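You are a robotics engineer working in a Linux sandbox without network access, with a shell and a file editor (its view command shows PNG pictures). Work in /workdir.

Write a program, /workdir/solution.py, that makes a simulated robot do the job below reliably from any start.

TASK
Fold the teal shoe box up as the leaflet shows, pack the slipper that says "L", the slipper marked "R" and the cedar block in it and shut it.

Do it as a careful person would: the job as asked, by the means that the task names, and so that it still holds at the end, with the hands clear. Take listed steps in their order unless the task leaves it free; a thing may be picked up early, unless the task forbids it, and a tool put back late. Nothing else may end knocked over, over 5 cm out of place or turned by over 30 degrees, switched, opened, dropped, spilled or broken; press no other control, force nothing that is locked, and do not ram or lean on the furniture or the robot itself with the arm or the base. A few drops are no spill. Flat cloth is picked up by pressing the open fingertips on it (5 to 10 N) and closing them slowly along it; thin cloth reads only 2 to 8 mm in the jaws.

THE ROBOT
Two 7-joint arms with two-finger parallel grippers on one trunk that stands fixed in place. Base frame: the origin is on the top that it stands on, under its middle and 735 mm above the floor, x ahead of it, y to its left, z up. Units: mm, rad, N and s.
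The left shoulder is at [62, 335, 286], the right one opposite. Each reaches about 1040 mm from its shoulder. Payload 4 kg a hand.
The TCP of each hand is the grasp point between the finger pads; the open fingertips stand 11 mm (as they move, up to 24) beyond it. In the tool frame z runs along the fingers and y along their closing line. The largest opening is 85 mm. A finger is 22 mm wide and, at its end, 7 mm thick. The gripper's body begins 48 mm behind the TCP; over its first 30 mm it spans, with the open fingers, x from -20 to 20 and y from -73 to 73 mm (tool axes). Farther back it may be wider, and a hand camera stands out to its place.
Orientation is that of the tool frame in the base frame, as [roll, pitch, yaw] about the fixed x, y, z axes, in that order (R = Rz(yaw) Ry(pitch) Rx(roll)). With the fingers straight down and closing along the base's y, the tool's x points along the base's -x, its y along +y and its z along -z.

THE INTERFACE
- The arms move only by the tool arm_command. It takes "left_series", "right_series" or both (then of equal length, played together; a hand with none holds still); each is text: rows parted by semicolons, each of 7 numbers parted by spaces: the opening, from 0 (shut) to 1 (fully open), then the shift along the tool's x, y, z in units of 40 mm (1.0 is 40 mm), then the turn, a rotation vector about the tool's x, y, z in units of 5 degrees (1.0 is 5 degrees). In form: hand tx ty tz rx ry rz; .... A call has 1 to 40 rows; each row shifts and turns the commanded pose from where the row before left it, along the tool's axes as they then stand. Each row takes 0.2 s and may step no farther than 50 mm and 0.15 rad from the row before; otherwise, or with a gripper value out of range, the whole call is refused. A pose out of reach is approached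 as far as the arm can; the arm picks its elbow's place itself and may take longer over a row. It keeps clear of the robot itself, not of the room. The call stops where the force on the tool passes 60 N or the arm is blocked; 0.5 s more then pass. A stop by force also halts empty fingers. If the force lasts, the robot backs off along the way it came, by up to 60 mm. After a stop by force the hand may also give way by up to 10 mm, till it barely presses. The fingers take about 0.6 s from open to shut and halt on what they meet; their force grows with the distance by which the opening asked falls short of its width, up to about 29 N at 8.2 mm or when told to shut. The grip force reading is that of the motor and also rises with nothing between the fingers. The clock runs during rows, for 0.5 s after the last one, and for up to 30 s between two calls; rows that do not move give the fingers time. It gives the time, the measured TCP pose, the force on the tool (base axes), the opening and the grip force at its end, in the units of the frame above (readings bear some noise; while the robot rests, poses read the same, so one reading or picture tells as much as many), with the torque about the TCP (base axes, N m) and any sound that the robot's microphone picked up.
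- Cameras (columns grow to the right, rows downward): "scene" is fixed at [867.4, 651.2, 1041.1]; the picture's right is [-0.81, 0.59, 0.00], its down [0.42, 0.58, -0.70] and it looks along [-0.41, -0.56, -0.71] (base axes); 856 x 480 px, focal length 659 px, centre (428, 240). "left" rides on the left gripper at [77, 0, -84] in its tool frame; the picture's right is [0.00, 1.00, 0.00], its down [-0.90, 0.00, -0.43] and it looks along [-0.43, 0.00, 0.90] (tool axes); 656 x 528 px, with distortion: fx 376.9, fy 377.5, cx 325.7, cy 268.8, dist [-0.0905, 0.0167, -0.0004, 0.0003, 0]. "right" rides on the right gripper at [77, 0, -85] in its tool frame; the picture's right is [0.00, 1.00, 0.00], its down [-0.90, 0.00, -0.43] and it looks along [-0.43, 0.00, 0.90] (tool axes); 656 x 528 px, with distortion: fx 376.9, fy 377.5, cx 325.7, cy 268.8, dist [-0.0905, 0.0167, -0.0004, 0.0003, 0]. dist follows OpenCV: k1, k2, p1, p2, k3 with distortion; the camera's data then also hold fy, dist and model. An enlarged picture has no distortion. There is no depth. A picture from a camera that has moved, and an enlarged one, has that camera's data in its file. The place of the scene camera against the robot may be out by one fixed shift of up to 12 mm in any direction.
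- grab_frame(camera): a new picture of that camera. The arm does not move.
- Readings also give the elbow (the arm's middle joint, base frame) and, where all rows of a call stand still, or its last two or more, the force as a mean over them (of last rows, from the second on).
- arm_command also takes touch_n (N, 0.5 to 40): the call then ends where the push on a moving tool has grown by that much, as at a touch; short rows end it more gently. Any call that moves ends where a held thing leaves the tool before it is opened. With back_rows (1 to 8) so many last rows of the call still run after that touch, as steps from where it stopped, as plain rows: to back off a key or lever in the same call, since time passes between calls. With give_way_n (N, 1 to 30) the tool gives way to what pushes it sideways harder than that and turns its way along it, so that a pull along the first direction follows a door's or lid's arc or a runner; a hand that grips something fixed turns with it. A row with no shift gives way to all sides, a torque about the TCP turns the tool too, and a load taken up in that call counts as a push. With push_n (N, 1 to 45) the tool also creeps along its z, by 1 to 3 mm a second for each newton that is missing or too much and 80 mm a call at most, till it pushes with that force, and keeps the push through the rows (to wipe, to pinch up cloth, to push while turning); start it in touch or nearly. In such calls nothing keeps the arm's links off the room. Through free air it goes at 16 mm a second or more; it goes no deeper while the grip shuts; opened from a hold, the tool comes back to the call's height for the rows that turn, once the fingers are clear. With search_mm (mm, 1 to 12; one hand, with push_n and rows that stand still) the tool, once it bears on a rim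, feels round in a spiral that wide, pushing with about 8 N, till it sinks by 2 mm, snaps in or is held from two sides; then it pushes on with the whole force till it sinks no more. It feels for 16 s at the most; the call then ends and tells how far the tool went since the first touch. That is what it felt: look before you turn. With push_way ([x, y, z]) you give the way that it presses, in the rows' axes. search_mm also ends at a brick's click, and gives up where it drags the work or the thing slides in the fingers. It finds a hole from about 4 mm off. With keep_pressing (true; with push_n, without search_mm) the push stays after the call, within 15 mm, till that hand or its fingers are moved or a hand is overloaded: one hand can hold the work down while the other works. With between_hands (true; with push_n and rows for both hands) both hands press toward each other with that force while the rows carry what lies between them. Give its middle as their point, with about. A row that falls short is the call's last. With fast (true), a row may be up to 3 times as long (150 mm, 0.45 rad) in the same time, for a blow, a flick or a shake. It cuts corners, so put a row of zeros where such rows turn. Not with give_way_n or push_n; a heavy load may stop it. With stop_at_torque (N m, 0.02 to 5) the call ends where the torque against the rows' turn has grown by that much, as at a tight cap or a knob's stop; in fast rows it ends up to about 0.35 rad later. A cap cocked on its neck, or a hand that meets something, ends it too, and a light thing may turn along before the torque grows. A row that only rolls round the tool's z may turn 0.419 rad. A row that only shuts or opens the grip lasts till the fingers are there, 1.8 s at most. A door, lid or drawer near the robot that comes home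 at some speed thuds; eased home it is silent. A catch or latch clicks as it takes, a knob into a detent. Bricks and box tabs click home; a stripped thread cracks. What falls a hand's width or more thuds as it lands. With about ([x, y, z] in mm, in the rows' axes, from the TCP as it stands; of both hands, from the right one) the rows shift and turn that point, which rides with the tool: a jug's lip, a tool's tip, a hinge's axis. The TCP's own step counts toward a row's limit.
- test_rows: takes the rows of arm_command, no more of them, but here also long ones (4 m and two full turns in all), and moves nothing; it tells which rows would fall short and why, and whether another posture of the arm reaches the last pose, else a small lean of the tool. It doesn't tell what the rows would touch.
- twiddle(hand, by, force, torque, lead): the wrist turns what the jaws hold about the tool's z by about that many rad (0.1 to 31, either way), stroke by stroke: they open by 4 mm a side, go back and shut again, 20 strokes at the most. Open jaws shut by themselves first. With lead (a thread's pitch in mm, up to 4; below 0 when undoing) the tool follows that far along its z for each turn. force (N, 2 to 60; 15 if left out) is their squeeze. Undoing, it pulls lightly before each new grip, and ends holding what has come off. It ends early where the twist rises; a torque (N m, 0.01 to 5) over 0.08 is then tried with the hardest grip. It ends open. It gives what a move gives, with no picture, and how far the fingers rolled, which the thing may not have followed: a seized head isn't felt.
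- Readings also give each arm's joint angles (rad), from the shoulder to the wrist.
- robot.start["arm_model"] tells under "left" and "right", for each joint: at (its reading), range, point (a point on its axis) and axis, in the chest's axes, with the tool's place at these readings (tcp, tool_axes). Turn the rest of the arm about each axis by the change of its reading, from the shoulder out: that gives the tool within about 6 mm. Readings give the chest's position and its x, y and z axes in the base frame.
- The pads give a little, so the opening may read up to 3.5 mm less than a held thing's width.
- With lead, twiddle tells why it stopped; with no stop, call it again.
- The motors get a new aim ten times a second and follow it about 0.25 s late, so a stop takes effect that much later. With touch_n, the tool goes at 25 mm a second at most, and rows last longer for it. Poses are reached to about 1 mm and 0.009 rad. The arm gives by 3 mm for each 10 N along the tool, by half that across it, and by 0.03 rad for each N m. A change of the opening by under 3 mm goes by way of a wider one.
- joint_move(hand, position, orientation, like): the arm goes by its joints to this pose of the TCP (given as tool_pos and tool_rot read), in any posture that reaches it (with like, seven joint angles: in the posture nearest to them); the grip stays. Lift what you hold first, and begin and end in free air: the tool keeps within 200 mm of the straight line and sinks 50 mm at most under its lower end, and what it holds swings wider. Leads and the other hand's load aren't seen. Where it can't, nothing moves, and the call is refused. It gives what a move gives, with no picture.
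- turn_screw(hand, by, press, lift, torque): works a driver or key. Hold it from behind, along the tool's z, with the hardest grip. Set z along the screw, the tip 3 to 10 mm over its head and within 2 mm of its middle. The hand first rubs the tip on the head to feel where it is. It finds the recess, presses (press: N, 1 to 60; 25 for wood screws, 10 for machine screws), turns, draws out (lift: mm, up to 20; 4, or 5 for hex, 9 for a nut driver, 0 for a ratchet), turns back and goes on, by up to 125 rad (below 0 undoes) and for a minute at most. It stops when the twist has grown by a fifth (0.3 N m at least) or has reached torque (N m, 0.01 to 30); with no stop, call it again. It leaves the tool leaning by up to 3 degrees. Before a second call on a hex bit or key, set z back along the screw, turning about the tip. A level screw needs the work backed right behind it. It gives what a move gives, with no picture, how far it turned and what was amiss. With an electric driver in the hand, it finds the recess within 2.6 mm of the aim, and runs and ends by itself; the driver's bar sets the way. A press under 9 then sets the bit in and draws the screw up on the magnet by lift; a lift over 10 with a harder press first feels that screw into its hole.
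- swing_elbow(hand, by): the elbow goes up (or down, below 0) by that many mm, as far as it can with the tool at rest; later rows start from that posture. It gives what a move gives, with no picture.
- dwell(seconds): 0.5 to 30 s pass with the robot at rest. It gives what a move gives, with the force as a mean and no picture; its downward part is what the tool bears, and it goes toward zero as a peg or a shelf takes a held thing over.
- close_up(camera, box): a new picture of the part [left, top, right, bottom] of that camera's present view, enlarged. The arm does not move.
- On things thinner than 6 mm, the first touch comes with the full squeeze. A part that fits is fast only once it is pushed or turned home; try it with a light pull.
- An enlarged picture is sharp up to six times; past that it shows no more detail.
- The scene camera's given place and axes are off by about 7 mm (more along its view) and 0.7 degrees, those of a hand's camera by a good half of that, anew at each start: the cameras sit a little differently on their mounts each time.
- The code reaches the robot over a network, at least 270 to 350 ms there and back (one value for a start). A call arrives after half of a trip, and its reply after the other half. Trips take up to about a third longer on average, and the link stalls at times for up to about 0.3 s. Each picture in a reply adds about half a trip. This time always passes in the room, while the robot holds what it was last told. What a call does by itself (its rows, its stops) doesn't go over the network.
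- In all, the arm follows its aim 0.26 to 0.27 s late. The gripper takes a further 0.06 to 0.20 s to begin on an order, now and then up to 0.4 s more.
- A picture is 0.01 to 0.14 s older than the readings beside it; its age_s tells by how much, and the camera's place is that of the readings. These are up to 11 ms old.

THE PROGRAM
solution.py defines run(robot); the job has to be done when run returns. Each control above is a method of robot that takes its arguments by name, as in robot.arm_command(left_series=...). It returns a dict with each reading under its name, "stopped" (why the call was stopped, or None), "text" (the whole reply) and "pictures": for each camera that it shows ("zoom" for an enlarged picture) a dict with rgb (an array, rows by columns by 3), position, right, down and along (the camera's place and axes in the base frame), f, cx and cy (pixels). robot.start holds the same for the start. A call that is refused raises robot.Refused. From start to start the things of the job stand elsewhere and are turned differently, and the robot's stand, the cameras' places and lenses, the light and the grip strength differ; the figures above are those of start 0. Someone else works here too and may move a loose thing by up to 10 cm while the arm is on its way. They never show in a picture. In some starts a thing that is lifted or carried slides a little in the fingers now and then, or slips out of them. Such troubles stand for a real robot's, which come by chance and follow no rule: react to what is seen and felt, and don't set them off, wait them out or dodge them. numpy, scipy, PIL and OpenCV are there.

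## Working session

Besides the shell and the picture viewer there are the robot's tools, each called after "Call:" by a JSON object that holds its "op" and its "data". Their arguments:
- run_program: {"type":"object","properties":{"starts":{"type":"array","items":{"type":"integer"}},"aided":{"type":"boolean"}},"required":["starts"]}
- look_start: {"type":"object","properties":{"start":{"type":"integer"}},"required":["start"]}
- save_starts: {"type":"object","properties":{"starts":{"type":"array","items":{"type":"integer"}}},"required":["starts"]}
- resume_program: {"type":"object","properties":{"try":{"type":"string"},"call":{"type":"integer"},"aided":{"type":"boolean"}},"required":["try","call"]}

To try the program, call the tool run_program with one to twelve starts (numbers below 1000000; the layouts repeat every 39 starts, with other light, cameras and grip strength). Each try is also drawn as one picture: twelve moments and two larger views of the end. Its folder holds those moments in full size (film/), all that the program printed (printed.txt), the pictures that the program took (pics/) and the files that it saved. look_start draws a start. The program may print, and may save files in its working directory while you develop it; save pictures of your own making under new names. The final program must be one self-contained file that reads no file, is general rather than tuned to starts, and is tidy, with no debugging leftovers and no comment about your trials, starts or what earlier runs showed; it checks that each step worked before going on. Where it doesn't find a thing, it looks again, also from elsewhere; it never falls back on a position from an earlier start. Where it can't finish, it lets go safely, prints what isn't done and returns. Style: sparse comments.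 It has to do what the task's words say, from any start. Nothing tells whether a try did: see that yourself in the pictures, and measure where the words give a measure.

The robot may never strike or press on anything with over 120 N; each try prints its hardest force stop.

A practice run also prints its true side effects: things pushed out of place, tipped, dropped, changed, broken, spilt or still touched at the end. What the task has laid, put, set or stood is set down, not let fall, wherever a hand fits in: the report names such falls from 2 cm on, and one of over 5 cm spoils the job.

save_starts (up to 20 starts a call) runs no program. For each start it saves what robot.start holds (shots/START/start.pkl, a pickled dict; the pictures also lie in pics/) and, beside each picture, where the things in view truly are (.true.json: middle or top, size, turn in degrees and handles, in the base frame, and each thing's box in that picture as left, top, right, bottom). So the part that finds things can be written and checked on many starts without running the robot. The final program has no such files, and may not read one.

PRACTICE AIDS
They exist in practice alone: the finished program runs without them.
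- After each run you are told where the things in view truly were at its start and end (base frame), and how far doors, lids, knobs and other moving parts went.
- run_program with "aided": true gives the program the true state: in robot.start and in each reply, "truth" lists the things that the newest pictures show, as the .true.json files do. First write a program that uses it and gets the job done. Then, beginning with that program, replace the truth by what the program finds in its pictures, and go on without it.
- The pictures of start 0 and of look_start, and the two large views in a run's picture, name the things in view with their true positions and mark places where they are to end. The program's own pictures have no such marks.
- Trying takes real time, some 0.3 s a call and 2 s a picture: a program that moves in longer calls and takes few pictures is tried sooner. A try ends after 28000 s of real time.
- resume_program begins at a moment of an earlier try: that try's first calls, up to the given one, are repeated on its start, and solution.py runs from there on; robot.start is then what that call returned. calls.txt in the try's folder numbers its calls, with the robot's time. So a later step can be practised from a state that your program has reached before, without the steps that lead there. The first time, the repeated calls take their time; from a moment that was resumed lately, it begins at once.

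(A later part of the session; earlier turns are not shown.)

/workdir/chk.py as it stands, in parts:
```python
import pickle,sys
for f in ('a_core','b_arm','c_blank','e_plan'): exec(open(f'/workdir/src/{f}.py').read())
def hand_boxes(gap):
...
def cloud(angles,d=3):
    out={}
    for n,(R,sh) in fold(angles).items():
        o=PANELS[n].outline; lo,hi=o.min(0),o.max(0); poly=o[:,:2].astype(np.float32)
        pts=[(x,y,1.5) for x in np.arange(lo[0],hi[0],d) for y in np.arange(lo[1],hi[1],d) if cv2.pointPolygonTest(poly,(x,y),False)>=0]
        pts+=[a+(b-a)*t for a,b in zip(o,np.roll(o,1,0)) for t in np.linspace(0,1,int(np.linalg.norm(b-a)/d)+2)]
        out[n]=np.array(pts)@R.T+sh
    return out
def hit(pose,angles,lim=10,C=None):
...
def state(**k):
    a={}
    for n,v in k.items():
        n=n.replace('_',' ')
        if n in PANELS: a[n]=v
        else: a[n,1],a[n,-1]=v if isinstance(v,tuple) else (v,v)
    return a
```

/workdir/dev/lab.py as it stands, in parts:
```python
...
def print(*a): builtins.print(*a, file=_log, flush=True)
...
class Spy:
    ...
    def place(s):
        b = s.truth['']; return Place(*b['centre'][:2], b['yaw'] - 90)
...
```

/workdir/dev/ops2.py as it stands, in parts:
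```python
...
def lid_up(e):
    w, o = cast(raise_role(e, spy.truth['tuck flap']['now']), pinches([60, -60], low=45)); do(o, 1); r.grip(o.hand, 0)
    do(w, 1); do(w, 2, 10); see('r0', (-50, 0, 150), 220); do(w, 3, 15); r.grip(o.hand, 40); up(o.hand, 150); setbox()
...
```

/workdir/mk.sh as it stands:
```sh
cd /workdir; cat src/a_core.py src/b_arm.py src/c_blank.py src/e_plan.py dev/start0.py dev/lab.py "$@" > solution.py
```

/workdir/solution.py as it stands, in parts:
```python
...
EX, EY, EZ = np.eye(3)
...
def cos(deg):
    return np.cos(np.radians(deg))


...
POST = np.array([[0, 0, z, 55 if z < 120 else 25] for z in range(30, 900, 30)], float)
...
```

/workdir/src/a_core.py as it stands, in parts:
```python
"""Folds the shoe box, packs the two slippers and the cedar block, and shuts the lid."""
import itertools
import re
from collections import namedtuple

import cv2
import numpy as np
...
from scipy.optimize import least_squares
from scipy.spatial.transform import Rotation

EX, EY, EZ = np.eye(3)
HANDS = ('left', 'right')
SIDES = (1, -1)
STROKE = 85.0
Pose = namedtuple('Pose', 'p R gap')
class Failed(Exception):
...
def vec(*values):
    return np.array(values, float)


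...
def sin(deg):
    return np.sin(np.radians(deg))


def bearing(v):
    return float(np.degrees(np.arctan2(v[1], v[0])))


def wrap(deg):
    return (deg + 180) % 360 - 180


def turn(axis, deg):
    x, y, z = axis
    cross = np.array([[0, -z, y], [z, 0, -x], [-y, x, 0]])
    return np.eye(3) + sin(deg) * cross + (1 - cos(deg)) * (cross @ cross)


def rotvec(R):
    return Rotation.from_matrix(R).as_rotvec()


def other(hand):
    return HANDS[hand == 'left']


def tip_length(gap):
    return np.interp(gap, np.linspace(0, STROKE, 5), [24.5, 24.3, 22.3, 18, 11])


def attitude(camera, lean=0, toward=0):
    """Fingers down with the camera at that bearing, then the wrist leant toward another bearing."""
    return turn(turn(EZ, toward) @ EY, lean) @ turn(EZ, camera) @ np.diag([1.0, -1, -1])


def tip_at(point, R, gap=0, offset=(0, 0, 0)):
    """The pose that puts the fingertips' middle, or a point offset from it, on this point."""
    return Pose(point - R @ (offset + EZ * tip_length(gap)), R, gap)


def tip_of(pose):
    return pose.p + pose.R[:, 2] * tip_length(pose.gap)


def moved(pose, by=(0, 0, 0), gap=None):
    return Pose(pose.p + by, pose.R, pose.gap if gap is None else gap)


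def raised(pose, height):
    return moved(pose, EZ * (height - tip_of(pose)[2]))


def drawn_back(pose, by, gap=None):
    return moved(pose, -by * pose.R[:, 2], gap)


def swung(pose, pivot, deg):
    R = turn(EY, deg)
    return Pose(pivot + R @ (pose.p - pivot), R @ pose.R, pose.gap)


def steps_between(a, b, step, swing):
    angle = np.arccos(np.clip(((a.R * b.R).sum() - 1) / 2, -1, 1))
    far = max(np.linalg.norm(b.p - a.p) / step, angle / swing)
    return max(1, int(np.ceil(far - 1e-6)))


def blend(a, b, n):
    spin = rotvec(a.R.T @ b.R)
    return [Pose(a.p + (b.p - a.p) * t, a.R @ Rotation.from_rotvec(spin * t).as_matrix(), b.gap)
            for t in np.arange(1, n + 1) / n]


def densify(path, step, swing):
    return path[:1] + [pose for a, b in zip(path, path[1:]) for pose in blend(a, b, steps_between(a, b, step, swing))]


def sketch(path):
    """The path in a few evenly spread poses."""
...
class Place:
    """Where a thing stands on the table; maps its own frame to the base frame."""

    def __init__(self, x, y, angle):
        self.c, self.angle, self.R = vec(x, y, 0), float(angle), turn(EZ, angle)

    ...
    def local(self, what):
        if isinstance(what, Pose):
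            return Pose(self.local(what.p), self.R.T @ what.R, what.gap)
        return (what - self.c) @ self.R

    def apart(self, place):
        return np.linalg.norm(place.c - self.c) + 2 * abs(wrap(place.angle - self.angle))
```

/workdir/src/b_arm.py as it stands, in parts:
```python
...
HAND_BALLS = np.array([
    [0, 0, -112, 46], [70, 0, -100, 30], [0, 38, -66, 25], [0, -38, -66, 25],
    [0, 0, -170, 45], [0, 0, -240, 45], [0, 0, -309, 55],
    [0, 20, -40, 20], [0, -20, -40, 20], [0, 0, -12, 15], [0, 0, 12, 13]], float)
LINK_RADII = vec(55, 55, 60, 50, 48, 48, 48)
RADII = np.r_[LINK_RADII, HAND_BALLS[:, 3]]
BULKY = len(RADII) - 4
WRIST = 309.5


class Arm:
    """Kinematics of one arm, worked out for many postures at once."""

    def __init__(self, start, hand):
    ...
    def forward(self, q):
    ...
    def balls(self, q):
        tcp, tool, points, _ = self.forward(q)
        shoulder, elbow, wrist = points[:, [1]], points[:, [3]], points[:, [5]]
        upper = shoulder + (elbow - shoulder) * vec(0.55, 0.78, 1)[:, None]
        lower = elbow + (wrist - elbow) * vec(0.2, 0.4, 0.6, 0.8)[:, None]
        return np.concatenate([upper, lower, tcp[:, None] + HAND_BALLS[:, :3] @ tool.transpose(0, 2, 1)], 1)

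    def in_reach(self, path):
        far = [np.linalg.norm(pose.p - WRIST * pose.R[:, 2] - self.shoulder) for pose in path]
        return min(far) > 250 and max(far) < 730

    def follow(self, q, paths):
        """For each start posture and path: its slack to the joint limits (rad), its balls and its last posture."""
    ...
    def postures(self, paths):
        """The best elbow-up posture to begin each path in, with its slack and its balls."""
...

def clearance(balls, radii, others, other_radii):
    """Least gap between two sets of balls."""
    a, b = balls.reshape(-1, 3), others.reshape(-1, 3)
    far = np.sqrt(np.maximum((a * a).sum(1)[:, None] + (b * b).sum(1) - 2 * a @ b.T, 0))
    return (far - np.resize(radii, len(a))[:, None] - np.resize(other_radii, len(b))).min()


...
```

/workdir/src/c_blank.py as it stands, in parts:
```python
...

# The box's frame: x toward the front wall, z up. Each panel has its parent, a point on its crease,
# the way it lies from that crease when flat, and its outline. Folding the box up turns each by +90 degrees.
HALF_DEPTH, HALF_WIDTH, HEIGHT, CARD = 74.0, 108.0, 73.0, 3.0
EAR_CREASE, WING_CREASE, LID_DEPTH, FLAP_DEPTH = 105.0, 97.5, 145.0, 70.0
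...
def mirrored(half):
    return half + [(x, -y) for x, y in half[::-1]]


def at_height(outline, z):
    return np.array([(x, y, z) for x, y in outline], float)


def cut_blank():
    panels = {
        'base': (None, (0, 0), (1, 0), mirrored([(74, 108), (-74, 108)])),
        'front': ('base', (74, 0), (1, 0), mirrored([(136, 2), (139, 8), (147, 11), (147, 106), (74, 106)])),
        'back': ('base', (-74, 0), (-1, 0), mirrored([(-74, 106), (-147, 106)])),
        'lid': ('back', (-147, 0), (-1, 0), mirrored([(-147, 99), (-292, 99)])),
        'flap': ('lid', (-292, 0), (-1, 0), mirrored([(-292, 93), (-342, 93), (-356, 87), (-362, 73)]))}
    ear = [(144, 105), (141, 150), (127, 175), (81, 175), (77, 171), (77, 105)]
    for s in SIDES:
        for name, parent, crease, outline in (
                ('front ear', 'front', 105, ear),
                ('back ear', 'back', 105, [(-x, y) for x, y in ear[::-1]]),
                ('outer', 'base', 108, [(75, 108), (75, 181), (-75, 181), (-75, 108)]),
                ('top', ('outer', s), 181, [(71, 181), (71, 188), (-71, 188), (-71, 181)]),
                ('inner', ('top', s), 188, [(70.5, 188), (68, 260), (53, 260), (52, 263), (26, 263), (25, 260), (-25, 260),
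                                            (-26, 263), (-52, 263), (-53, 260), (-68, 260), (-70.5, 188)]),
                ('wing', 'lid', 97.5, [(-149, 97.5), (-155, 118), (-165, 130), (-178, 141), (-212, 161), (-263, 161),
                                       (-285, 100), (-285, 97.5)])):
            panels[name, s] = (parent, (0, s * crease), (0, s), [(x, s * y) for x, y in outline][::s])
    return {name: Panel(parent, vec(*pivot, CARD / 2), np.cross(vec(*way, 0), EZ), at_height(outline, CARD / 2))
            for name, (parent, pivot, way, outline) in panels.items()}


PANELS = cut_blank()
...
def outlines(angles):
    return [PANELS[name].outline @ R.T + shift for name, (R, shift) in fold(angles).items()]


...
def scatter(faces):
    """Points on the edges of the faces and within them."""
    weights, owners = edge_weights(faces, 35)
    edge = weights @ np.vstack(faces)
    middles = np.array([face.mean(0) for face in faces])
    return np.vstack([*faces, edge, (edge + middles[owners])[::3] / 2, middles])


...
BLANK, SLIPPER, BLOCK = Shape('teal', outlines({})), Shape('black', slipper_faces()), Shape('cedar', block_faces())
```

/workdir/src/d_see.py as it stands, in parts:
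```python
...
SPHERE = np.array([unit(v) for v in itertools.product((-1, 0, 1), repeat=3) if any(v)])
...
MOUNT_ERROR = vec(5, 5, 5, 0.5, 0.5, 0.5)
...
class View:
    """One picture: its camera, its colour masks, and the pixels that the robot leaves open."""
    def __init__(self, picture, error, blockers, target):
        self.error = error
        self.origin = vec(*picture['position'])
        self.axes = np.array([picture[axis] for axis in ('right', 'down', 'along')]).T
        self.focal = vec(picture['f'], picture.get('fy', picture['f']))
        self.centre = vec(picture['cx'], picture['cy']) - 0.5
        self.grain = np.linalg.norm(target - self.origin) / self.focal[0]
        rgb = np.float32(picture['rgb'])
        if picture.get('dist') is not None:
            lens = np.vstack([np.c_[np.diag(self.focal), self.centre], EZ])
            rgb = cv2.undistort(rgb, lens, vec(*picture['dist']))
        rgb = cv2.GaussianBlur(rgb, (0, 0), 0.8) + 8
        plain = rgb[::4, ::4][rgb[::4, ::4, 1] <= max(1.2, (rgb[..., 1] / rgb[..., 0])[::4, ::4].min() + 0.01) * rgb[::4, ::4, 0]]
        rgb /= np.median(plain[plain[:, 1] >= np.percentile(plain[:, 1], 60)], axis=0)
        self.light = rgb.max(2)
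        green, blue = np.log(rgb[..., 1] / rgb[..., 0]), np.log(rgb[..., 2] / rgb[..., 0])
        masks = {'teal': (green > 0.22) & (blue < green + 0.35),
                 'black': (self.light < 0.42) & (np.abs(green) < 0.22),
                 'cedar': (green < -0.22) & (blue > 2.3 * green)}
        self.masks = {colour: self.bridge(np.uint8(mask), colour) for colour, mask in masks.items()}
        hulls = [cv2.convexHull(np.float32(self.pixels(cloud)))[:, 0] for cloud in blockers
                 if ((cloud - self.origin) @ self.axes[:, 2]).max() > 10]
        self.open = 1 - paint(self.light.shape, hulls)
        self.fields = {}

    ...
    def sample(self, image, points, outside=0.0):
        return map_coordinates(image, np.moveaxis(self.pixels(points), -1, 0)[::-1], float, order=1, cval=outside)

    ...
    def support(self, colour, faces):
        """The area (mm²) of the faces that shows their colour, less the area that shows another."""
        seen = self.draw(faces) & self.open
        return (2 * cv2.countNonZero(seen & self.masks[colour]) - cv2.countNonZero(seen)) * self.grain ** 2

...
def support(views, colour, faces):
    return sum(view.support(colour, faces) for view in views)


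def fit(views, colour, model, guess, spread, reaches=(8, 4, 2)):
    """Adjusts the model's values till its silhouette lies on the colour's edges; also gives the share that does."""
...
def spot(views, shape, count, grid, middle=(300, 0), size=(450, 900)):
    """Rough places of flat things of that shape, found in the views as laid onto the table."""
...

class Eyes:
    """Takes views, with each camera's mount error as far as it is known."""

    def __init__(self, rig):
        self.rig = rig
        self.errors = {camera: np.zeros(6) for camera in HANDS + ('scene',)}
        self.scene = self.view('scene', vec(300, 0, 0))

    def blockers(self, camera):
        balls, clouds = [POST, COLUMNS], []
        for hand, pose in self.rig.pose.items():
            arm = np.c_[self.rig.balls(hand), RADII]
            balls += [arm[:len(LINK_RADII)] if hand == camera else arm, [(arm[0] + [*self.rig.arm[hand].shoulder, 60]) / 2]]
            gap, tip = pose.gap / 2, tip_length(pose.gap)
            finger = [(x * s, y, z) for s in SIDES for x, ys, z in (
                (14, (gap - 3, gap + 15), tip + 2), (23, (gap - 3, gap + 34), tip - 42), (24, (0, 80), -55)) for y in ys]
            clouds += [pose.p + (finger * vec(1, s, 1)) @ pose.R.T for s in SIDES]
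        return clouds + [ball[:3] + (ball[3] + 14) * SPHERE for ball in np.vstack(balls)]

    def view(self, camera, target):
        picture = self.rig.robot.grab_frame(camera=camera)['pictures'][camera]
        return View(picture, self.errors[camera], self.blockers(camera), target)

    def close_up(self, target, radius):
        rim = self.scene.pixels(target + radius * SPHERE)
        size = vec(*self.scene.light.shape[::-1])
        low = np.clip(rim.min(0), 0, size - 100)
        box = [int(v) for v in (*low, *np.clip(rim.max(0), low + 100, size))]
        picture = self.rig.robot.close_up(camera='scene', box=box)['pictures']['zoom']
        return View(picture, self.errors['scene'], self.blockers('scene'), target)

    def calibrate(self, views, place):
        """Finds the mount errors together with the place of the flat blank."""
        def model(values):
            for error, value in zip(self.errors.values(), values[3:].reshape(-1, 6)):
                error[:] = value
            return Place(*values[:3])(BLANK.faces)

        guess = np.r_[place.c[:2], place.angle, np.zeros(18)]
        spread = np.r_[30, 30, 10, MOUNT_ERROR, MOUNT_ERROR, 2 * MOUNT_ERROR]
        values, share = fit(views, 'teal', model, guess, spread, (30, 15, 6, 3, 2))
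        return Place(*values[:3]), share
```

```bash
cd /workdir && mkdir -p old && cp -r src old/src1 && python3 - <<'E'
s=open('src/b_arm.py').read()
i=s.index('def clearance(')
s=s[:i]+'''def clearance(balls, others):
    """Least gap between two sets of balls."""
    a, b = balls.reshape(-1, 4), others.reshape(-1, 4)
    return (cdist(a[:, :3], b[:, :3]) - a[:, 3:] - b[:, 3]).min()


class Rig:
    """Moves the arms through absolute poses and keeps the latest readings."""

    def __init__(self, robot):
        self.robot = robot
        self.arm = {hand: Arm(robot.start, hand) for hand in HANDS}
        self.pose, self.force, self.joints, self.clicks = {}, {}, {}, 0
        self.read(robot.start)
        self.aim = {hand: moved(pose, gap=min(pose.gap, STROKE)) for hand, pose in self.pose.items()}
        self.unsure = set()

    def read(self, reply):
        for hand in HANDS:
            R = Rotation.from_euler('xyz', reply[hand + '_tool_rot']).as_matrix()
            self.pose[hand] = Pose(vec(*reply[hand + '_tool_pos']), R, reply[hand + '_width'])
            self.force[hand] = vec(*reply[hand + '_contact_force'])
            self.joints[hand] = vec(*reply[hand + '_joint angles'])
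        self.clicks += sum(sounds.count('click') for sounds in re.findall('heard:.*', reply.get('text', '')))
        return reply

    def balls(self, hand):
        return self.arm[hand].balls(self.joints[hand][None])[0]

    def tip(self, hand):
        return tip_of(self.pose[hand])

    def play(self, paths, step=40, swing=0.13, carrying=False, **options):
        """Runs each hand through its poses, in step with the other; returns why it stopped short, or None."""
        rows = {hand: [self.aim[hand]] for hand in paths}
        for i in range(max(map(len, paths.values()))):
            goal = {hand: path[min(i, len(path) - 1)] for hand, path in paths.items()}
            n = max(steps_between(rows[hand][-1], goal[hand], step, swing) for hand in paths)
            for hand in paths:
                rows[hand] += blend(rows[hand][-1], goal[hand], n)
        count = max(map(len, rows.values())) - 1
        series = {hand + '_series': '; '.join(map(self.row, poses, poses[1:ROWS + 1])) for hand, poses in rows.items()}
        stopped = self.read(self.robot.arm_command(**series, **options))['stopped']
        at_row = re.search(r'row (\\d+)', stopped or '')
        done = min(int(at_row.group(1)) if at_row else ROWS, count)
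        for hand in paths:
            self.aim[hand] = self.aim_after(hand, rows[hand][done], stopped, options)
        if stopped and (carrying or 'left the tool' not in stopped):
            return stopped
        if done == count and not stopped:
            return None
        return self.play({hand: poses[done + (not stopped):] for hand, poses in rows.items()}, step, swing, carrying, **options)

    @staticmethod
    def row(a, b):
        values = [np.clip(b.gap / STROKE, 0, 1), *(a.R.T @ (b.p - a.p) / 40), *(np.degrees(rotvec(a.R.T @ b.R)) / 5)]
        return ' '.join(f'{v:.5f}' for v in values)

    def aim_after(self, hand, asked, stopped, options):
        pose = self.pose[hand]
        if stopped or 'push_n' in options:
            self.unsure.add(hand)
        if stopped:
            return moved(pose, gap=asked.gap)
        if 'push_n' in options:
            way = asked.R @ options['push_way']
            give = 0.15 * (1 + options['push_way'][2] ** 2) * max(0, -self.force[hand] @ way)
            return moved(asked, way * ((pose.p - asked.p) @ way + give))
        return asked

    def move(self, hand, *path, **options):
        return self.play({hand: list(path)}, **options)

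    def grip(self, gap, *hands):
        """Sets the openings and returns the narrowest that came of it."""
        self.play({hand: [moved(self.aim[hand], gap=gap)] * 2 for hand in hands})
        return min(self.pose[hand].gap for hand in hands)

    def push(self, hand, way, newtons, path=None, keep=False):
        way = [float(v) for v in self.aim[hand].R.T @ way]
        return self.move(hand, *(path or [self.aim[hand]] * 5), push_n=newtons, push_way=way, keep_pressing=keep)

    def jump(self, hand, pose, posture):
        """Goes to the pose by the joints; returns whether it got there."""
        try:
            reply = self.robot.joint_move(hand=hand, position=pose.p.tolist(), like=posture.tolist(),
                                          orientation=Rotation.from_matrix(pose.R).as_euler('xyz').tolist())
        except self.robot.Refused:
            return False
        stopped = self.read(reply)['stopped']
        self.unsure.discard(hand)
        self.aim[hand] = self.aim_after(hand, moved(pose, gap=self.aim[hand].gap), stopped, {})
        return not stopped


'''
s=s.replace('''        return np.concatenate([upper, lower, tcp[:, None] + HAND_BALLS[:, :3] @ tool.transpose(0, 2, 1)], 1)
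''','''        centres = np.concatenate([upper, lower, tcp[:, None] + HAND_BALLS[:, :3] @ tool.transpose(0, 2, 1)], 1)
        return np.dstack([centres, np.tile(RADII, (len(q), 1))])
''')
s=s.replace("WRIST = 309.5\n","WRIST = 309.5\nROWS = 40\nPOST = np.array([[0, 0, z, 55 if z < 120 else 25] for z in range(30, 900, 30)], float)\nCOLUMNS = np.array([[60, 330 * s, z, 50] for s in SIDES for z in range(20, 300, 45)], float)\nFIXTURES = np.vstack([POST, COLUMNS])\n")
open('src/b_arm.py','w').write(s)
s=open('src/a_core.py').read()
s=s.replace('from scipy.spatial.transform','from scipy.spatial.distance import cdist\nfrom scipy.spatial.transform').replace('from collections import namedtuple\n','from collections import namedtuple\nfrom functools import cached_property\n')
s=s.replace('''    def __init__(self, x, y, angle):
        self.c, self.angle, self.R = vec(x, y, 0)''','''    def __init__(self, x, y, angle, z=0):
        self.c, self.angle, self.R = vec(x, y, z)''')
s=s.replace('''def drawn_back(''','''def above(pose, height):
    return raised(pose, max(height, tip_of(pose)[2]))


def drawn_back(''')
s=s.rstrip()+'''

    def toward(self, place, share):
        x, y, _ = self.c + share * (place.c - self.c)
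        return Place(x, y, self.angle + share * wrap(place.angle - self.angle))


WORLD = Place(0, 0, 0)


'''
open('src/a_core.py','w').write(s)
s=open('src/d_see.py').read()
i=s.index('class Eyes')
s=s[:i]+'''class Eyes:
    """Takes views, with each camera's mount error as far as it is known."""

    def __init__(self, rig):
        self.rig = rig
        self.errors = {camera: np.zeros(6) for camera in HANDS + ('scene',)}

    def blockers(self, camera):
        balls, clouds = [FIXTURES], []
        for hand, pose in self.rig.pose.items():
            arm = self.rig.balls(hand)
            balls += [arm[:len(LINK_RADII)] if hand == camera else arm, [(arm[0] + [*self.rig.arm[hand].shoulder, 60]) / 2]]
            gap, tip = pose.gap / 2, tip_length(pose.gap)
            sections = (14, (gap - 3, gap + 15), tip + 2), (23, (gap - 3, gap + 34), tip - 42), (24, (0, 80), -55)
            finger = np.array([(x * s, y, z) for s in SIDES for x, ys, z in sections for y in ys])
            clouds += [pose.p + (finger * vec(1, s, 1)) @ pose.R.T for s in SIDES]
        return clouds + [ball[:3] + (ball[3] + 14) * SPHERE for ball in np.vstack(balls)]

    def view(self, camera, target):
        picture = self.rig.robot.grab_frame(camera=camera)['pictures'][camera]
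        return View(picture, self.errors[camera], self.blockers(camera), target)

    def calibrate(self, views, place):
        """Finds the hand cameras' mount errors together with the place of the flat blank."""
        def model(values):
            for hand, error in zip(HANDS, values[3:].reshape(2, 6)):
                self.errors[hand][:] = error
            return Place(*values[:3])(BLANK.faces)

        guess = np.r_[place.c[:2], place.angle, np.zeros(12)]
        values, share = fit(views, 'teal', model, guess, np.r_[30, 30, 10, MOUNT_ERROR, MOUNT_ERROR], (30, 15, 6, 3, 2))
        return Place(*values[:3]), share


'''
s=s.replace('''        plain = rgb[::4, ::4][rgb[::4, ::4, 1] <= max(1.2, (rgb[..., 1] / rgb[..., 0])[::4, ::4].min() + 0.01) * rgb[::4, ::4, 0]]
''','''        few = rgb[::4, ::4].reshape(-1, 3)
        plain = few[few[:, 1] / few[:, 0] <= max(1.2, (few[:, 1] / few[:, 0]).min())]
''')
open('src/d_see.py','w').write(s)
E
cat > src/e_plan.py <<'E'
# ---------------------------------------------------------------- planning

Choice = namedtuple('Choice', 'hand key strokes posture merit balls')
Way = namedtuple('Way', 'poses by_rows room balls')
GOOD, FAIR = 0.2, 0.12


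class Role(dict):
    """What one hand has to do: lists of strokes, any of which would serve, the preferred ones first."""

    @cached_property
    def sketches(self):
        return {key: sketch(sum(strokes, [])) for key, strokes in self.items()}


class Planner:
    """Shares out roles between the hands and brings the hands to where their roles begin."""

    def __init__(self, rig):
        self.rig = rig
        self.span = (0, 0)
        self.widen(COLUMNS, 110)
        for hand in HANDS:
            self.widen(rig.balls(hand), 45)

    def widen(self, points, margin):
        """The arms keep within the width of the room that is known to be free."""
        self.span = min(self.span[0], points[:, 1].min() - margin), max(self.span[1], points[:, 1].max() + margin)

    def room(self, balls, obstacles):
        return min(clearance(balls, obstacles), (balls[..., 1] - balls[..., 3]).min() - self.span[0] + 15,
                   self.span[1] + 15 - (balls[..., 1] + balls[..., 3]).max())

    def options(self, hand, role, place, obstacles):
        arm = self.rig.arm[hand]
        paths = {key: place(poses) for key, poses in role.sketches.items()}
        ranked = [(rank, key) for rank, key in enumerate(role) if arm.in_reach(paths[key])]
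        if not ranked:
            return []
        found = []
        for (rank, key), posture, slack, balls in zip(ranked, *arm.postures([paths[key] for _, key in ranked])):
            merit = min(slack, self.room(balls[:, :BULKY], obstacles) / 80, 1.5 * GOOD)
            merit -= 0.05 * rank / len(role) + 0.004 * np.abs(posture - self.rig.joints[hand]).max()
            found.append(Choice(hand, key, role[key], posture, merit, balls))
        return sorted(found, key=lambda choice: -choice.merit)

    def cast(self, variants, place, obstacles=FIXTURES, hands=HANDS):
        """The best merit among the variants (of one role or two), with a choice for each role."""
        best = (-9, None)
        for roles, hand in itertools.product(variants, hands):
            firsts = self.options(hand, roles[0], place, obstacles)
            if not firsts or firsts[0].merit < best[0]:
                continue
            if len(roles) == 1:
                best = (firsts[0].merit, firsts[:1])
                continue
            for a, b in itertools.product(firsts, self.options(other(hand), roles[1], place, obstacles)):
                bonus = 0.05 * (a.merit + b.merit - 0.5)
                if min(a.merit, b.merit) + bonus > best[0]:
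                    merit = min(a.merit, b.merit, (clearance(a.balls, b.balls) - 6) / 80) + bonus
                    best = max(best, (merit, [a, b]), key=lambda found: found[0])
        return best

    def route(self, hand, a, b, posture):
        """A straight way between two poses on which the wrist winds as it must to end in that posture."""
        q = self.rig.joints[hand]
        n = int(max(np.abs(posture - q).max() / 0.4, np.linalg.norm(b.p - a.p) / 130)) + 1
        t = np.arange(1, n)[:, None] / n
        tools = self.rig.arm[hand].forward(q + (posture - q) * t)[1]
        return [a] + [Pose(p, R, b.gap) for p, R in zip(a.p + (b.p - a.p) * t, tools)] + [b]

    def way(self, choice, place, obstacles, partner):
        """The lowest clear way to the choice's first pose, by rows if these leave the arm fit for its strokes."""
        hand, path = choice.hand, place(sketch(sum(choice.strokes, [])))
        arm, here = self.rig.arm[hand], self.rig.aim[hand]
        around = np.vstack([obstacles, self.rig.balls(other(hand))])
        ways = []
        for height in (0, 240, 330):
            poses = self.route(hand, above(here, height), above(path[0], height), choice.posture) + path[:1]
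            (slack,), (balls,), q = arm.follow(self.rig.joints[hand][None], [densify([here] + poses, 45, 0.3)])
            (later,), (working,), _ = arm.follow(q, [path])
            merit = min(later, self.room(working[:, :BULKY], np.vstack([FIXTURES, partner])) / 80)
            by_rows = slack > 0 and merit > min(0.15, choice.merit - 0.03)
            room = self.room(balls, around) - min(20, self.room(balls[0], around), self.room(balls[-1], obstacles))
            ways.append(Way(poses, by_rows, room + 2 if by_rows else min(room + 2, height - 330), balls))
            if by_rows and room > -2:
                break
        return max(ways, key=lambda way: (min(way.room, 0), way.by_rows))

    def travel(self, choice, way):
        rig, hand = self.rig, choice.hand
        up, over, there = way.poses[0], way.poses[-2], way.poses[-1]
        if way.by_rows:
            rig.move(hand, *way.poses, step=48, swing=0.148)
        else:
            rig.move(hand, up, step=48)
            if rig.jump(hand, over, choice.posture) or rig.jump(hand, there, choice.posture):
                rig.move(hand, there, step=48)

    def arrive(self, choice, pose):
        rig, hand = self.rig, choice.hand
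        near = steps_between(rig.pose[hand], pose, 6, 0.05) == 1
        if (not near or hand in rig.unsure) and not rig.jump(hand, pose, rig.joints[hand] if near else choice.posture) and not near:
            raise Failed(f'the {hand} hand cannot get to its place')
        if abs(rig.pose[hand].gap - pose.gap) > 3:
            rig.grip(pose.gap, hand)

    def park(self, hand, obstacles):
        y = self.rig.arm[hand].shoulder[1]
        role = Role({(x, dy, camera): [[tip_at(vec(x, y + np.sign(y) * dy, 340), attitude(camera), self.rig.aim[hand].gap)]]
                     for dy in (150, 40) for x in (400,) for camera in (0, 90, -90)})
        self.enter(self.cast([[role]], WORLD, obstacles, [hand])[1], WORLD, obstacles, busy=True)

    def enter(self, choices, place, obstacles, busy=False):
        """Brings the hands to their first poses; a hand that is not busy makes way if need be."""
        def way(choice):
            partner = [c.balls.reshape(-1, 4) for c in choices if c is not choice] or [FIXTURES]
            return self.way(choice, place, obstacles, self.rig.balls(other(choice.hand)) if busy else partner[0])

        if not choices:
            raise Failed('it is out of reach')
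        idle = other(choices[0].hand)
        if len(choices) == 1 and not busy and clearance(choices[0].balls, self.rig.balls(idle)) < 50:
            self.park(idle, obstacles)
        ways = {choice.hand: way(choice) for choice in choices}
        if (len(ways) == 2 and all(w.by_rows and w.room >= 0 for w in ways.values())
                and clearance(*(w.balls for w in ways.values())) > 15):
            self.rig.play({hand: densify([self.rig.aim[hand]] + w.poses, 47, 0.145)[1:] for hand, w in ways.items()}, 48, 0.148)
        else:
            first, *rest = sorted(choices, key=lambda choice: -ways[choice.hand].room)
            if not busy and clearance(ways[first.hand].balls[1:], self.rig.balls(other(first.hand))) < 15:
                self.park(other(first.hand), obstacles)
            for choice in [first] + rest:
                self.travel(choice, way(choice))
        for choice in choices:
            self.arrive(choice, place(choice.strokes[0][0]))


E
python3 - <<'E'
import os; os.chdir('/workdir')
src=open('chk.py').read().replace("('a_core','b_arm','c_blank','e_plan')","('a_core','b_arm','c_blank','d_see','e_plan')")
open('chk.py','w').write(src)
exec(src)
for e in (44,70,83,87):
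  A=state(front=90,back=85.4,outer=90,top=90,inner=90,front_ear=90,back_ear=90,lid=e-85.4); C=cloud(A)
  for x,roll in ((-31,14),(-31,20),(-33,17),(25,-14),(25,-8),(22,-6)):
    for lean in (0,15):
      g = tip_at(vec(32,0,11) + EZ * 11 * abs(sin(lean)), attitude(0, lean, 0), 61)
      R = turn(EY, roll) @ turn(EZ, 90)
      b = Pose(R @ g.p + vec(x, 0, 3+30*abs(sin(roll))), R @ g.R, 70)
      print(e,x,roll,lean,hit(b,A,6,C),'| up',hit(moved(b,EZ*70),A,6,C))
E
```

```text
44 -31 14 0 back/pad:3 back/link:6 lid/link:3 | up 
44 -31 14 15 back/pad:3 back/link:2 lid/link:-0 | up 
44 -31 20 0 front/link:3 front/palm:5 | up 
44 -31 20 15 front/link:3 front/palm:5 | up 
44 -33 17 0 back/pad:3 | up 
44 -33 17 15 back/pad:3 lid/link:4 | up 
44 25 -14 0 front/link:6 | up 
44 25 -14 15 front/link:2 | up 
44 25 -8 0 front/pad:3 front/link:-4 | up 
44 25 -8 15 front/pad:3 front/link:-4 | up 
44 22 -6 0 front/pad:5 front/link:-3 | up 
44 22 -6 15 front/pad:5 front/link:-4 | up 
70 -31 14 0 back/pad:3 back/link:6 lid/link:0 | up 
70 -31 14 15 back/pad:3 back/link:2 lid/link:-1 | up 
70 -31 20 0 front/link:3 front/palm:5 | up 
70 -31 20 15 front/link:3 front/palm:5 | up 
70 -33 17 0 back/pad:3 lid/link:3 | up 
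70 -33 17 15 back/pad:3 lid/link:1 | up 
70 25 -14 0 front/link:6 | up 
70 25 -14 15 front/link:2 | up 
70 25 -8 0 front/pad:3 front/link:-4 | up 
70 25 -8 15 front/pad:3 front/link:-4 | up 
70 22 -6 0 front/pad:5 front/link:-3 | up 
70 22 -6 15 front/pad:5 front/link:-4 | up 
83 -31 14 0 back/pad:3 back/link:6 lid/link:-2 lid/palm:6 | up 
83 -31 14 15 back/pad:3 back/link:2 lid/link:-3 lid/palm:4 | up lid/link:5
83 -31 20 0 front/link:3 front/palm:5 | up 
83 -31 20 15 front/link:3 front/palm:5 lid/link:5 | up 
83 -33 17 0 back/pad:3 lid/link:0 | up 
83 -33 17 15 back/pad:3 lid/link:-1 | up 
83 25 -14 0 front/link:6 | up 
83 25 -14 15 front/link:2 | up 
83 25 -8 0 front/pad:3 front/link:-4 | up 
83 25 -8 15 front/pad:3 front/link:-4 | up 
83 22 -6 0 front/pad:5 front/link:-3 | up 
83 22 -6 15 front/pad:5 front/link:-4 | up 
87 -31 14 0 back/pad:3 back/link:6 lid/link:-2 lid/palm:3 | up lid/link:1
87 -31 14 15 back/pad:3 back/link:2 lid/link:-3 lid/palm:1 | up lid/link:0 lid/palm:5
87 -31 20 0 front/link:3 front/palm:5 lid/link:5 | up 
87 -31 20 15 front/link:3 front/palm:5 lid/link:4 | up 
87 -33 17 0 back/pad:3 lid/link:-1 | up lid/link:3
87 -33 17 15 back/pad:3 lid/link:-2 lid/palm:5 | up lid/link:1
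87 25 -14 0 front/link:6 flap/body:4 | up 
87 25 -14 15 front/link:2 flap/body:4 | up 
87 25 -8 0 front/pad:3 front/link:-4 | up 
87 25 -8 15 front/pad:3 front/link:-4 | up 
87 22 -6 0 front/pad:5 front/link:-3 | up 
87 22 -6 15 front/pad:5 front/link:-4 | up 
```

```bash
cd /workdir && cat > src/f_bench.py <<'E'
# ---------------------------------------------------------------- the bench

THINGS = {'slipper L': SLIPPER, 'slipper R': SLIPPER, 'cedar block': BLOCK}
BOARD = 8.0


def looks(target, distance, bearings, leans):
    """Poses that put the target in the open part of the hand's picture."""
    sight = vec(77, 0, -85) + distance * vec(-sin(18), 0, cos(18))
    attitudes = {(side, lean): attitude(side, lean, side) for lean in leans for side in bearings}
    return Role({key: [[Pose(target - R @ sight, R, STROKE)]] for key, R in attitudes.items()})


def front_pinches(ys, low=34, gap=50):
    poses = {(y, camera): tip_at(vec(HALF_DEPTH, y, low), attitude(camera), gap) for y in ys for camera in (90, -90)}
    return Role({key: [[raised(pose, 150)], [pose]] for key, pose in poses.items()})


def oblong(x0, x1, y):
    return at_height(mirrored([(x1, y), (x0, y)]), 0)


class Bench:
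    """What is known of the box, the things and the table, and the moves that all steps share."""

    def __init__(self, robot):
        self.rig = Rig(robot)
        self.eyes, self.planner = Eyes(self.rig), Planner(self.rig)
        self.box, self.angles = None, {}
        self.things, self.packed, self.board, self.edge = {}, [], None, None

    def faces(self, angles=(), place=None):
        return (place or self.box)(outlines({**self.angles, **dict(angles)}))

    def obstacles(self):
        points = [scatter(place(THINGS[name].faces)) for name, place in self.things.items()]
        points += [scatter(self.faces())] if self.box else []
        return np.vstack([FIXTURES] + [np.c_[p, np.full(len(p), 8)] for p in points])

    def off_board(self, points):
        return -max(cv2.pointPolygonTest(self.board, (float(x), float(y)), True) for x, y, _ in points)

    # Moving

    def enter(self, variants, place, hands=HANDS, busy=False, clear=False):
        obstacles = self.obstacles() if clear else FIXTURES
        if busy:
            obstacles = np.vstack([obstacles, self.rig.balls(other(hands[0]))])
        merit, choices = self.planner.cast(variants, place, obstacles, hands)
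        self.planner.enter(choices if merit > -0.25 else None, place, self.obstacles(), busy)
        return choices

    def stage(self, variants):
        """Brings the hands over the box and makes sure that it still stands where it did."""
        for _ in range(3):
            choices, before = self.enter(variants, self.box), self.box
            views = [self.eyes.view(choice.hand, self.box.c) for choice in choices]
            place, _, share = self.refined(views, self.box)
            if share > 0.5 and place.apart(before) < 12:
                return choices
            self.inspect()
            if self.box.apart(before) < 8:
                break
        return self.enter(variants, self.box)

    def do(self, choices, stroke, step=30, swing=0.13):
        stopped = self.rig.play({choice.hand: self.box(choice.strokes[stroke]) for choice in choices}, step, swing)
        if stopped:
            raise Failed(stopped)

    def lower(self, choices, stroke=1, above_all=HEIGHT + 15):
        """Runs a stroke that ends among things, feeling its way for the last part."""
        rig = self.rig
        paths = {c.hand: densify([rig.aim[c.hand]] + self.box(c.strokes[stroke]), 12, 0.1) for c in choices}
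        free = min(sum(tip_of(pose)[2] > above_all for pose in path[:-1]) for path in paths.values())
        if free > 1:
            rig.play({hand: path[:free][::-3][::-1] for hand, path in paths.items()})
        if rig.play({hand: path[free:] for hand, path in paths.items()}, touch_n=8):
            raise Failed('a hand met something on its way down')

    def pinch(self, *hands):
        if self.rig.grip(0, *hands) < 1.2:
            raise Failed('the fingers missed the card')

    def release(self, hand, gap=45, height=150):
        self.rig.grip(gap, hand)
        self.rig.move(hand, raised(self.rig.aim[hand], height))

    def withdraw(self):
        """Sets down what the hands hold, lets go and takes them out of the work."""
        rig = self.rig
        for hand in HANDS:
            if rig.aim[hand].gap == 0 and rig.pose[hand].gap > 15:
                rig.move(hand, raised(rig.aim[hand], 4), touch_n=3, carrying=True)
            if rig.pose[hand].gap > 1:
                rig.grip(min(STROKE, rig.pose[hand].gap + 20), hand)
            out = drawn_back(rig.aim[hand], 50 if rig.tip(hand)[2] < 250 else 0)
            rig.move(hand, out, above(out, 170), step=20)

    def shift(self, places):
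        """Slides the box through these places, by its front wall."""
        choice, = self.stage([[self.hauling(places)]])
        path = [place(moved(choice.strokes[1][0], gap=0)) for place in places]
        self.lower([choice])
        self.pinch(choice.hand)
        self.rig.move(choice.hand, *path, step=20, swing=0.08, carrying=True)
        self.box = places[-1]
        self.release(choice.hand, 36)
        self.inspect()

    def hauling(self, places):
        role = front_pinches((35, -35), *((52, 36) if self.packed else (34, 50)))
        return Role({key: strokes + [[self.box.local(place(strokes[1][0])) for place in places]]
                     for key, strokes in role.items()})

    def feel_edge(self):
        """Feels how far ahead the table reaches, as far as that matters."""
        card = scatter(self.faces())
        ladder = range(450, int(self.box.c[0]) + 20, -28)
        self.edge = self.box.c[0] + 20
        lanes = {y: np.array([(x, y, 0) for x in ladder]) for y in sorted(range(-600, 600, 40), key=abs) if ladder}
        lanes = [lane for lane in lanes.values() if min(cdist(lane, card).min(), self.off_board(lane)) > 40][:4]
        role = Role({(k, camera): [[tip_at(point + EZ * z, attitude(camera)) for point in lane] for z in (100, 12, -5)]
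                     for k, lane in enumerate(lanes) for camera in (90, -90)})
        if not role:
            return
        choice, = self.enter([[role]], WORLD)
        for near, below in zip(*choice.strokes[1:]):
            self.rig.move(choice.hand, near)
            if self.rig.move(choice.hand, below, touch_n=5) or self.rig.force[choice.hand][2] > 5:
                self.edge = near.p[0] - 7
                break
            self.rig.move(choice.hand, near)
        self.rig.move(choice.hand, raised(self.rig.aim[choice.hand], 150))

    # Looking

    def look(self, hand, target, distance, bearings=range(0, 360, 45)):
        choice, = self.enter([[looks(target, distance, bearings, (0, 15))]], WORLD, hand, clear=True)
        return choice, self.eyes.view(choice.hand, target)

    def roam(self, hints):
        """Views from above: of the hinted points first, then of the whole table."""
        for target in [*hints, *(vec(280, y, 0) for y in (300, -300, 0, 550))]:
            try:
                yield self.look(HANDS, target, 420)[1]
            except Failed:
                continue

    def find_blank(self):
        first = [self.eyes.view(camera, vec(300, self.rig.pose[camera].p[1], 0)) for camera in HANDS]
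        first.append(self.eyes.view('scene', vec(300, 0, 0)))
        for view in itertools.chain([None], self.roam([])):
            first += [view] if view else []
            (score, place), = spot(first, BLANK, 1, 8)
            if score > 0.3:
                break
        else:
            raise Failed('the blank is not to be seen')
        self.planner.widen(scatter(place(BLANK.faces)), 0)
        views, middle = [], place(vec(-60, 0, 0))
        for hand in HANDS:
            side = bearing(middle - self.rig.arm[hand].shoulder)
            for way in (-90, 90):
                views.append(self.look([hand], middle, 470, [side + way * k for k in (1, 0.75, 0.5, 0.25)])[1])
        self.box, share = self.eyes.calibrate(views, spot(views, BLANK, 1, 8)[0][1])
        if share < 0.6:
            raise Failed('the blank does not look as the leaflet shows it')
        return first + views

    def sightings(self, view, shape, middle=(300, 0), size=(450, 900)):
        """The places of all things of that shape that are plain to see in the view."""
        found = []
        for score, rough in spot([view], shape, 3, 3, middle, size):
            if score > 0.5:
                z = BOARD if self.board is None or self.off_board([rough.c]) < 0 else 0
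                values, share = fit([view], shape.colour, lambda v, z=z: Place(*v, z)(shape.faces),
                                    vec(*rough.c[:2], rough.angle), vec(10, 10, 10))
                found += [Place(*values, z)] * (share > 0.55)
        return found

    def find_things(self, glimpses=()):
        """Finds the things that are not packed yet; of two slippers, the L has the lesser letter."""
        glimpses = glimpses or [self.eyes.view('scene', self.box.c)]
        rough = sorted((hit for view in glimpses for shape in (SLIPPER, BLOCK) for hit in spot([view], shape, 1, 5)),
                       key=lambda hit: -hit[0])
        hints = []
        for point in [place.c for place in self.things.values()] + [place.c for score, place in rough if score > 0.5]:
            hints += [point] * all(np.linalg.norm(point - hint) > 120 for hint in hints)
        wanted, found = [name for name in THINGS if name not in self.packed], {}
        for view in self.roam(hints):
            for shape in (SLIPPER, BLOCK):
                for place in self.sightings(view, shape):
                    letter = place(np.array([(x, y, 5) for x in range(-68, -40) for y in range(-10, 11)]))
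                    known = found.setdefault(shape.colour, [])
                    if not self.holds(place) and all(np.linalg.norm(place.c - seen.c) > 30 for _, seen in known):
                        known.append((np.mean(view.sample(view.light, letter) > 0.6), place))
            names = {colour: [name for name in wanted if THINGS[name].colour == colour] for colour in ('black', 'cedar')}
            if all(len(found.get(colour, [])) >= len(names[colour]) for colour in names):
                self.things = {name: place for colour in found
                               for name, (_, place) in zip(names[colour], sorted(found[colour], key=lambda hit: hit[0]))}
                return
        raise Failed('not all things to be packed are to be seen')

    def holds(self, place):
        x, y, _ = np.abs(self.box.local(place.c))
        return self.angles.get('back', 0) > 80 and x < HALF_DEPTH and y < HALF_WIDTH

    def survey(self):
        self.find_things(self.find_blank())
        points = np.vstack([scatter(place(THINGS[name].faces)) for name, place in self.things.items()])
        middle, size, angle = cv2.minAreaRect(np.float32(points[:, :2]))
        self.board = cv2.boxPoints((middle, (size[0] + 36, size[1] + 36), angle))
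        self.planner.widen(self.board, 80)

    def refined(self, views, place):
        names = list(self.angles)

        def model(values):
            return self.faces(zip(names, values[3:]), Place(*values[:3]))

        guess = vec(*place.c[:2], place.angle, *self.angles.values())
        values, share = fit(views, 'teal', model, guess, vec(8, 8, 3, *[4] * len(names)))
        return Place(*values[:3]), dict(zip(names, values[3:])), share

    def sought(self, views):
        """The place near the known one where the box best covers what shows its colour."""
        def worth(values):
            return support(views, 'teal', Place(*values)(faces))

        faces, found = outlines(self.angles), []
        for twist in (0, -35, 35):
            values = vec(*self.box.c[:2], self.box.angle + twist)
            for size in (40, 40, 40, 20, 20, 10, 10, 5, 5):
                values = max((values + size * vec(x, y, a / 3) for x, y, a in itertools.product((0, -1, 1), repeat=3)), key=worth)
            found.append(values)
        return Place(*max(found, key=worth))

    def inspect(self, doubts=()):
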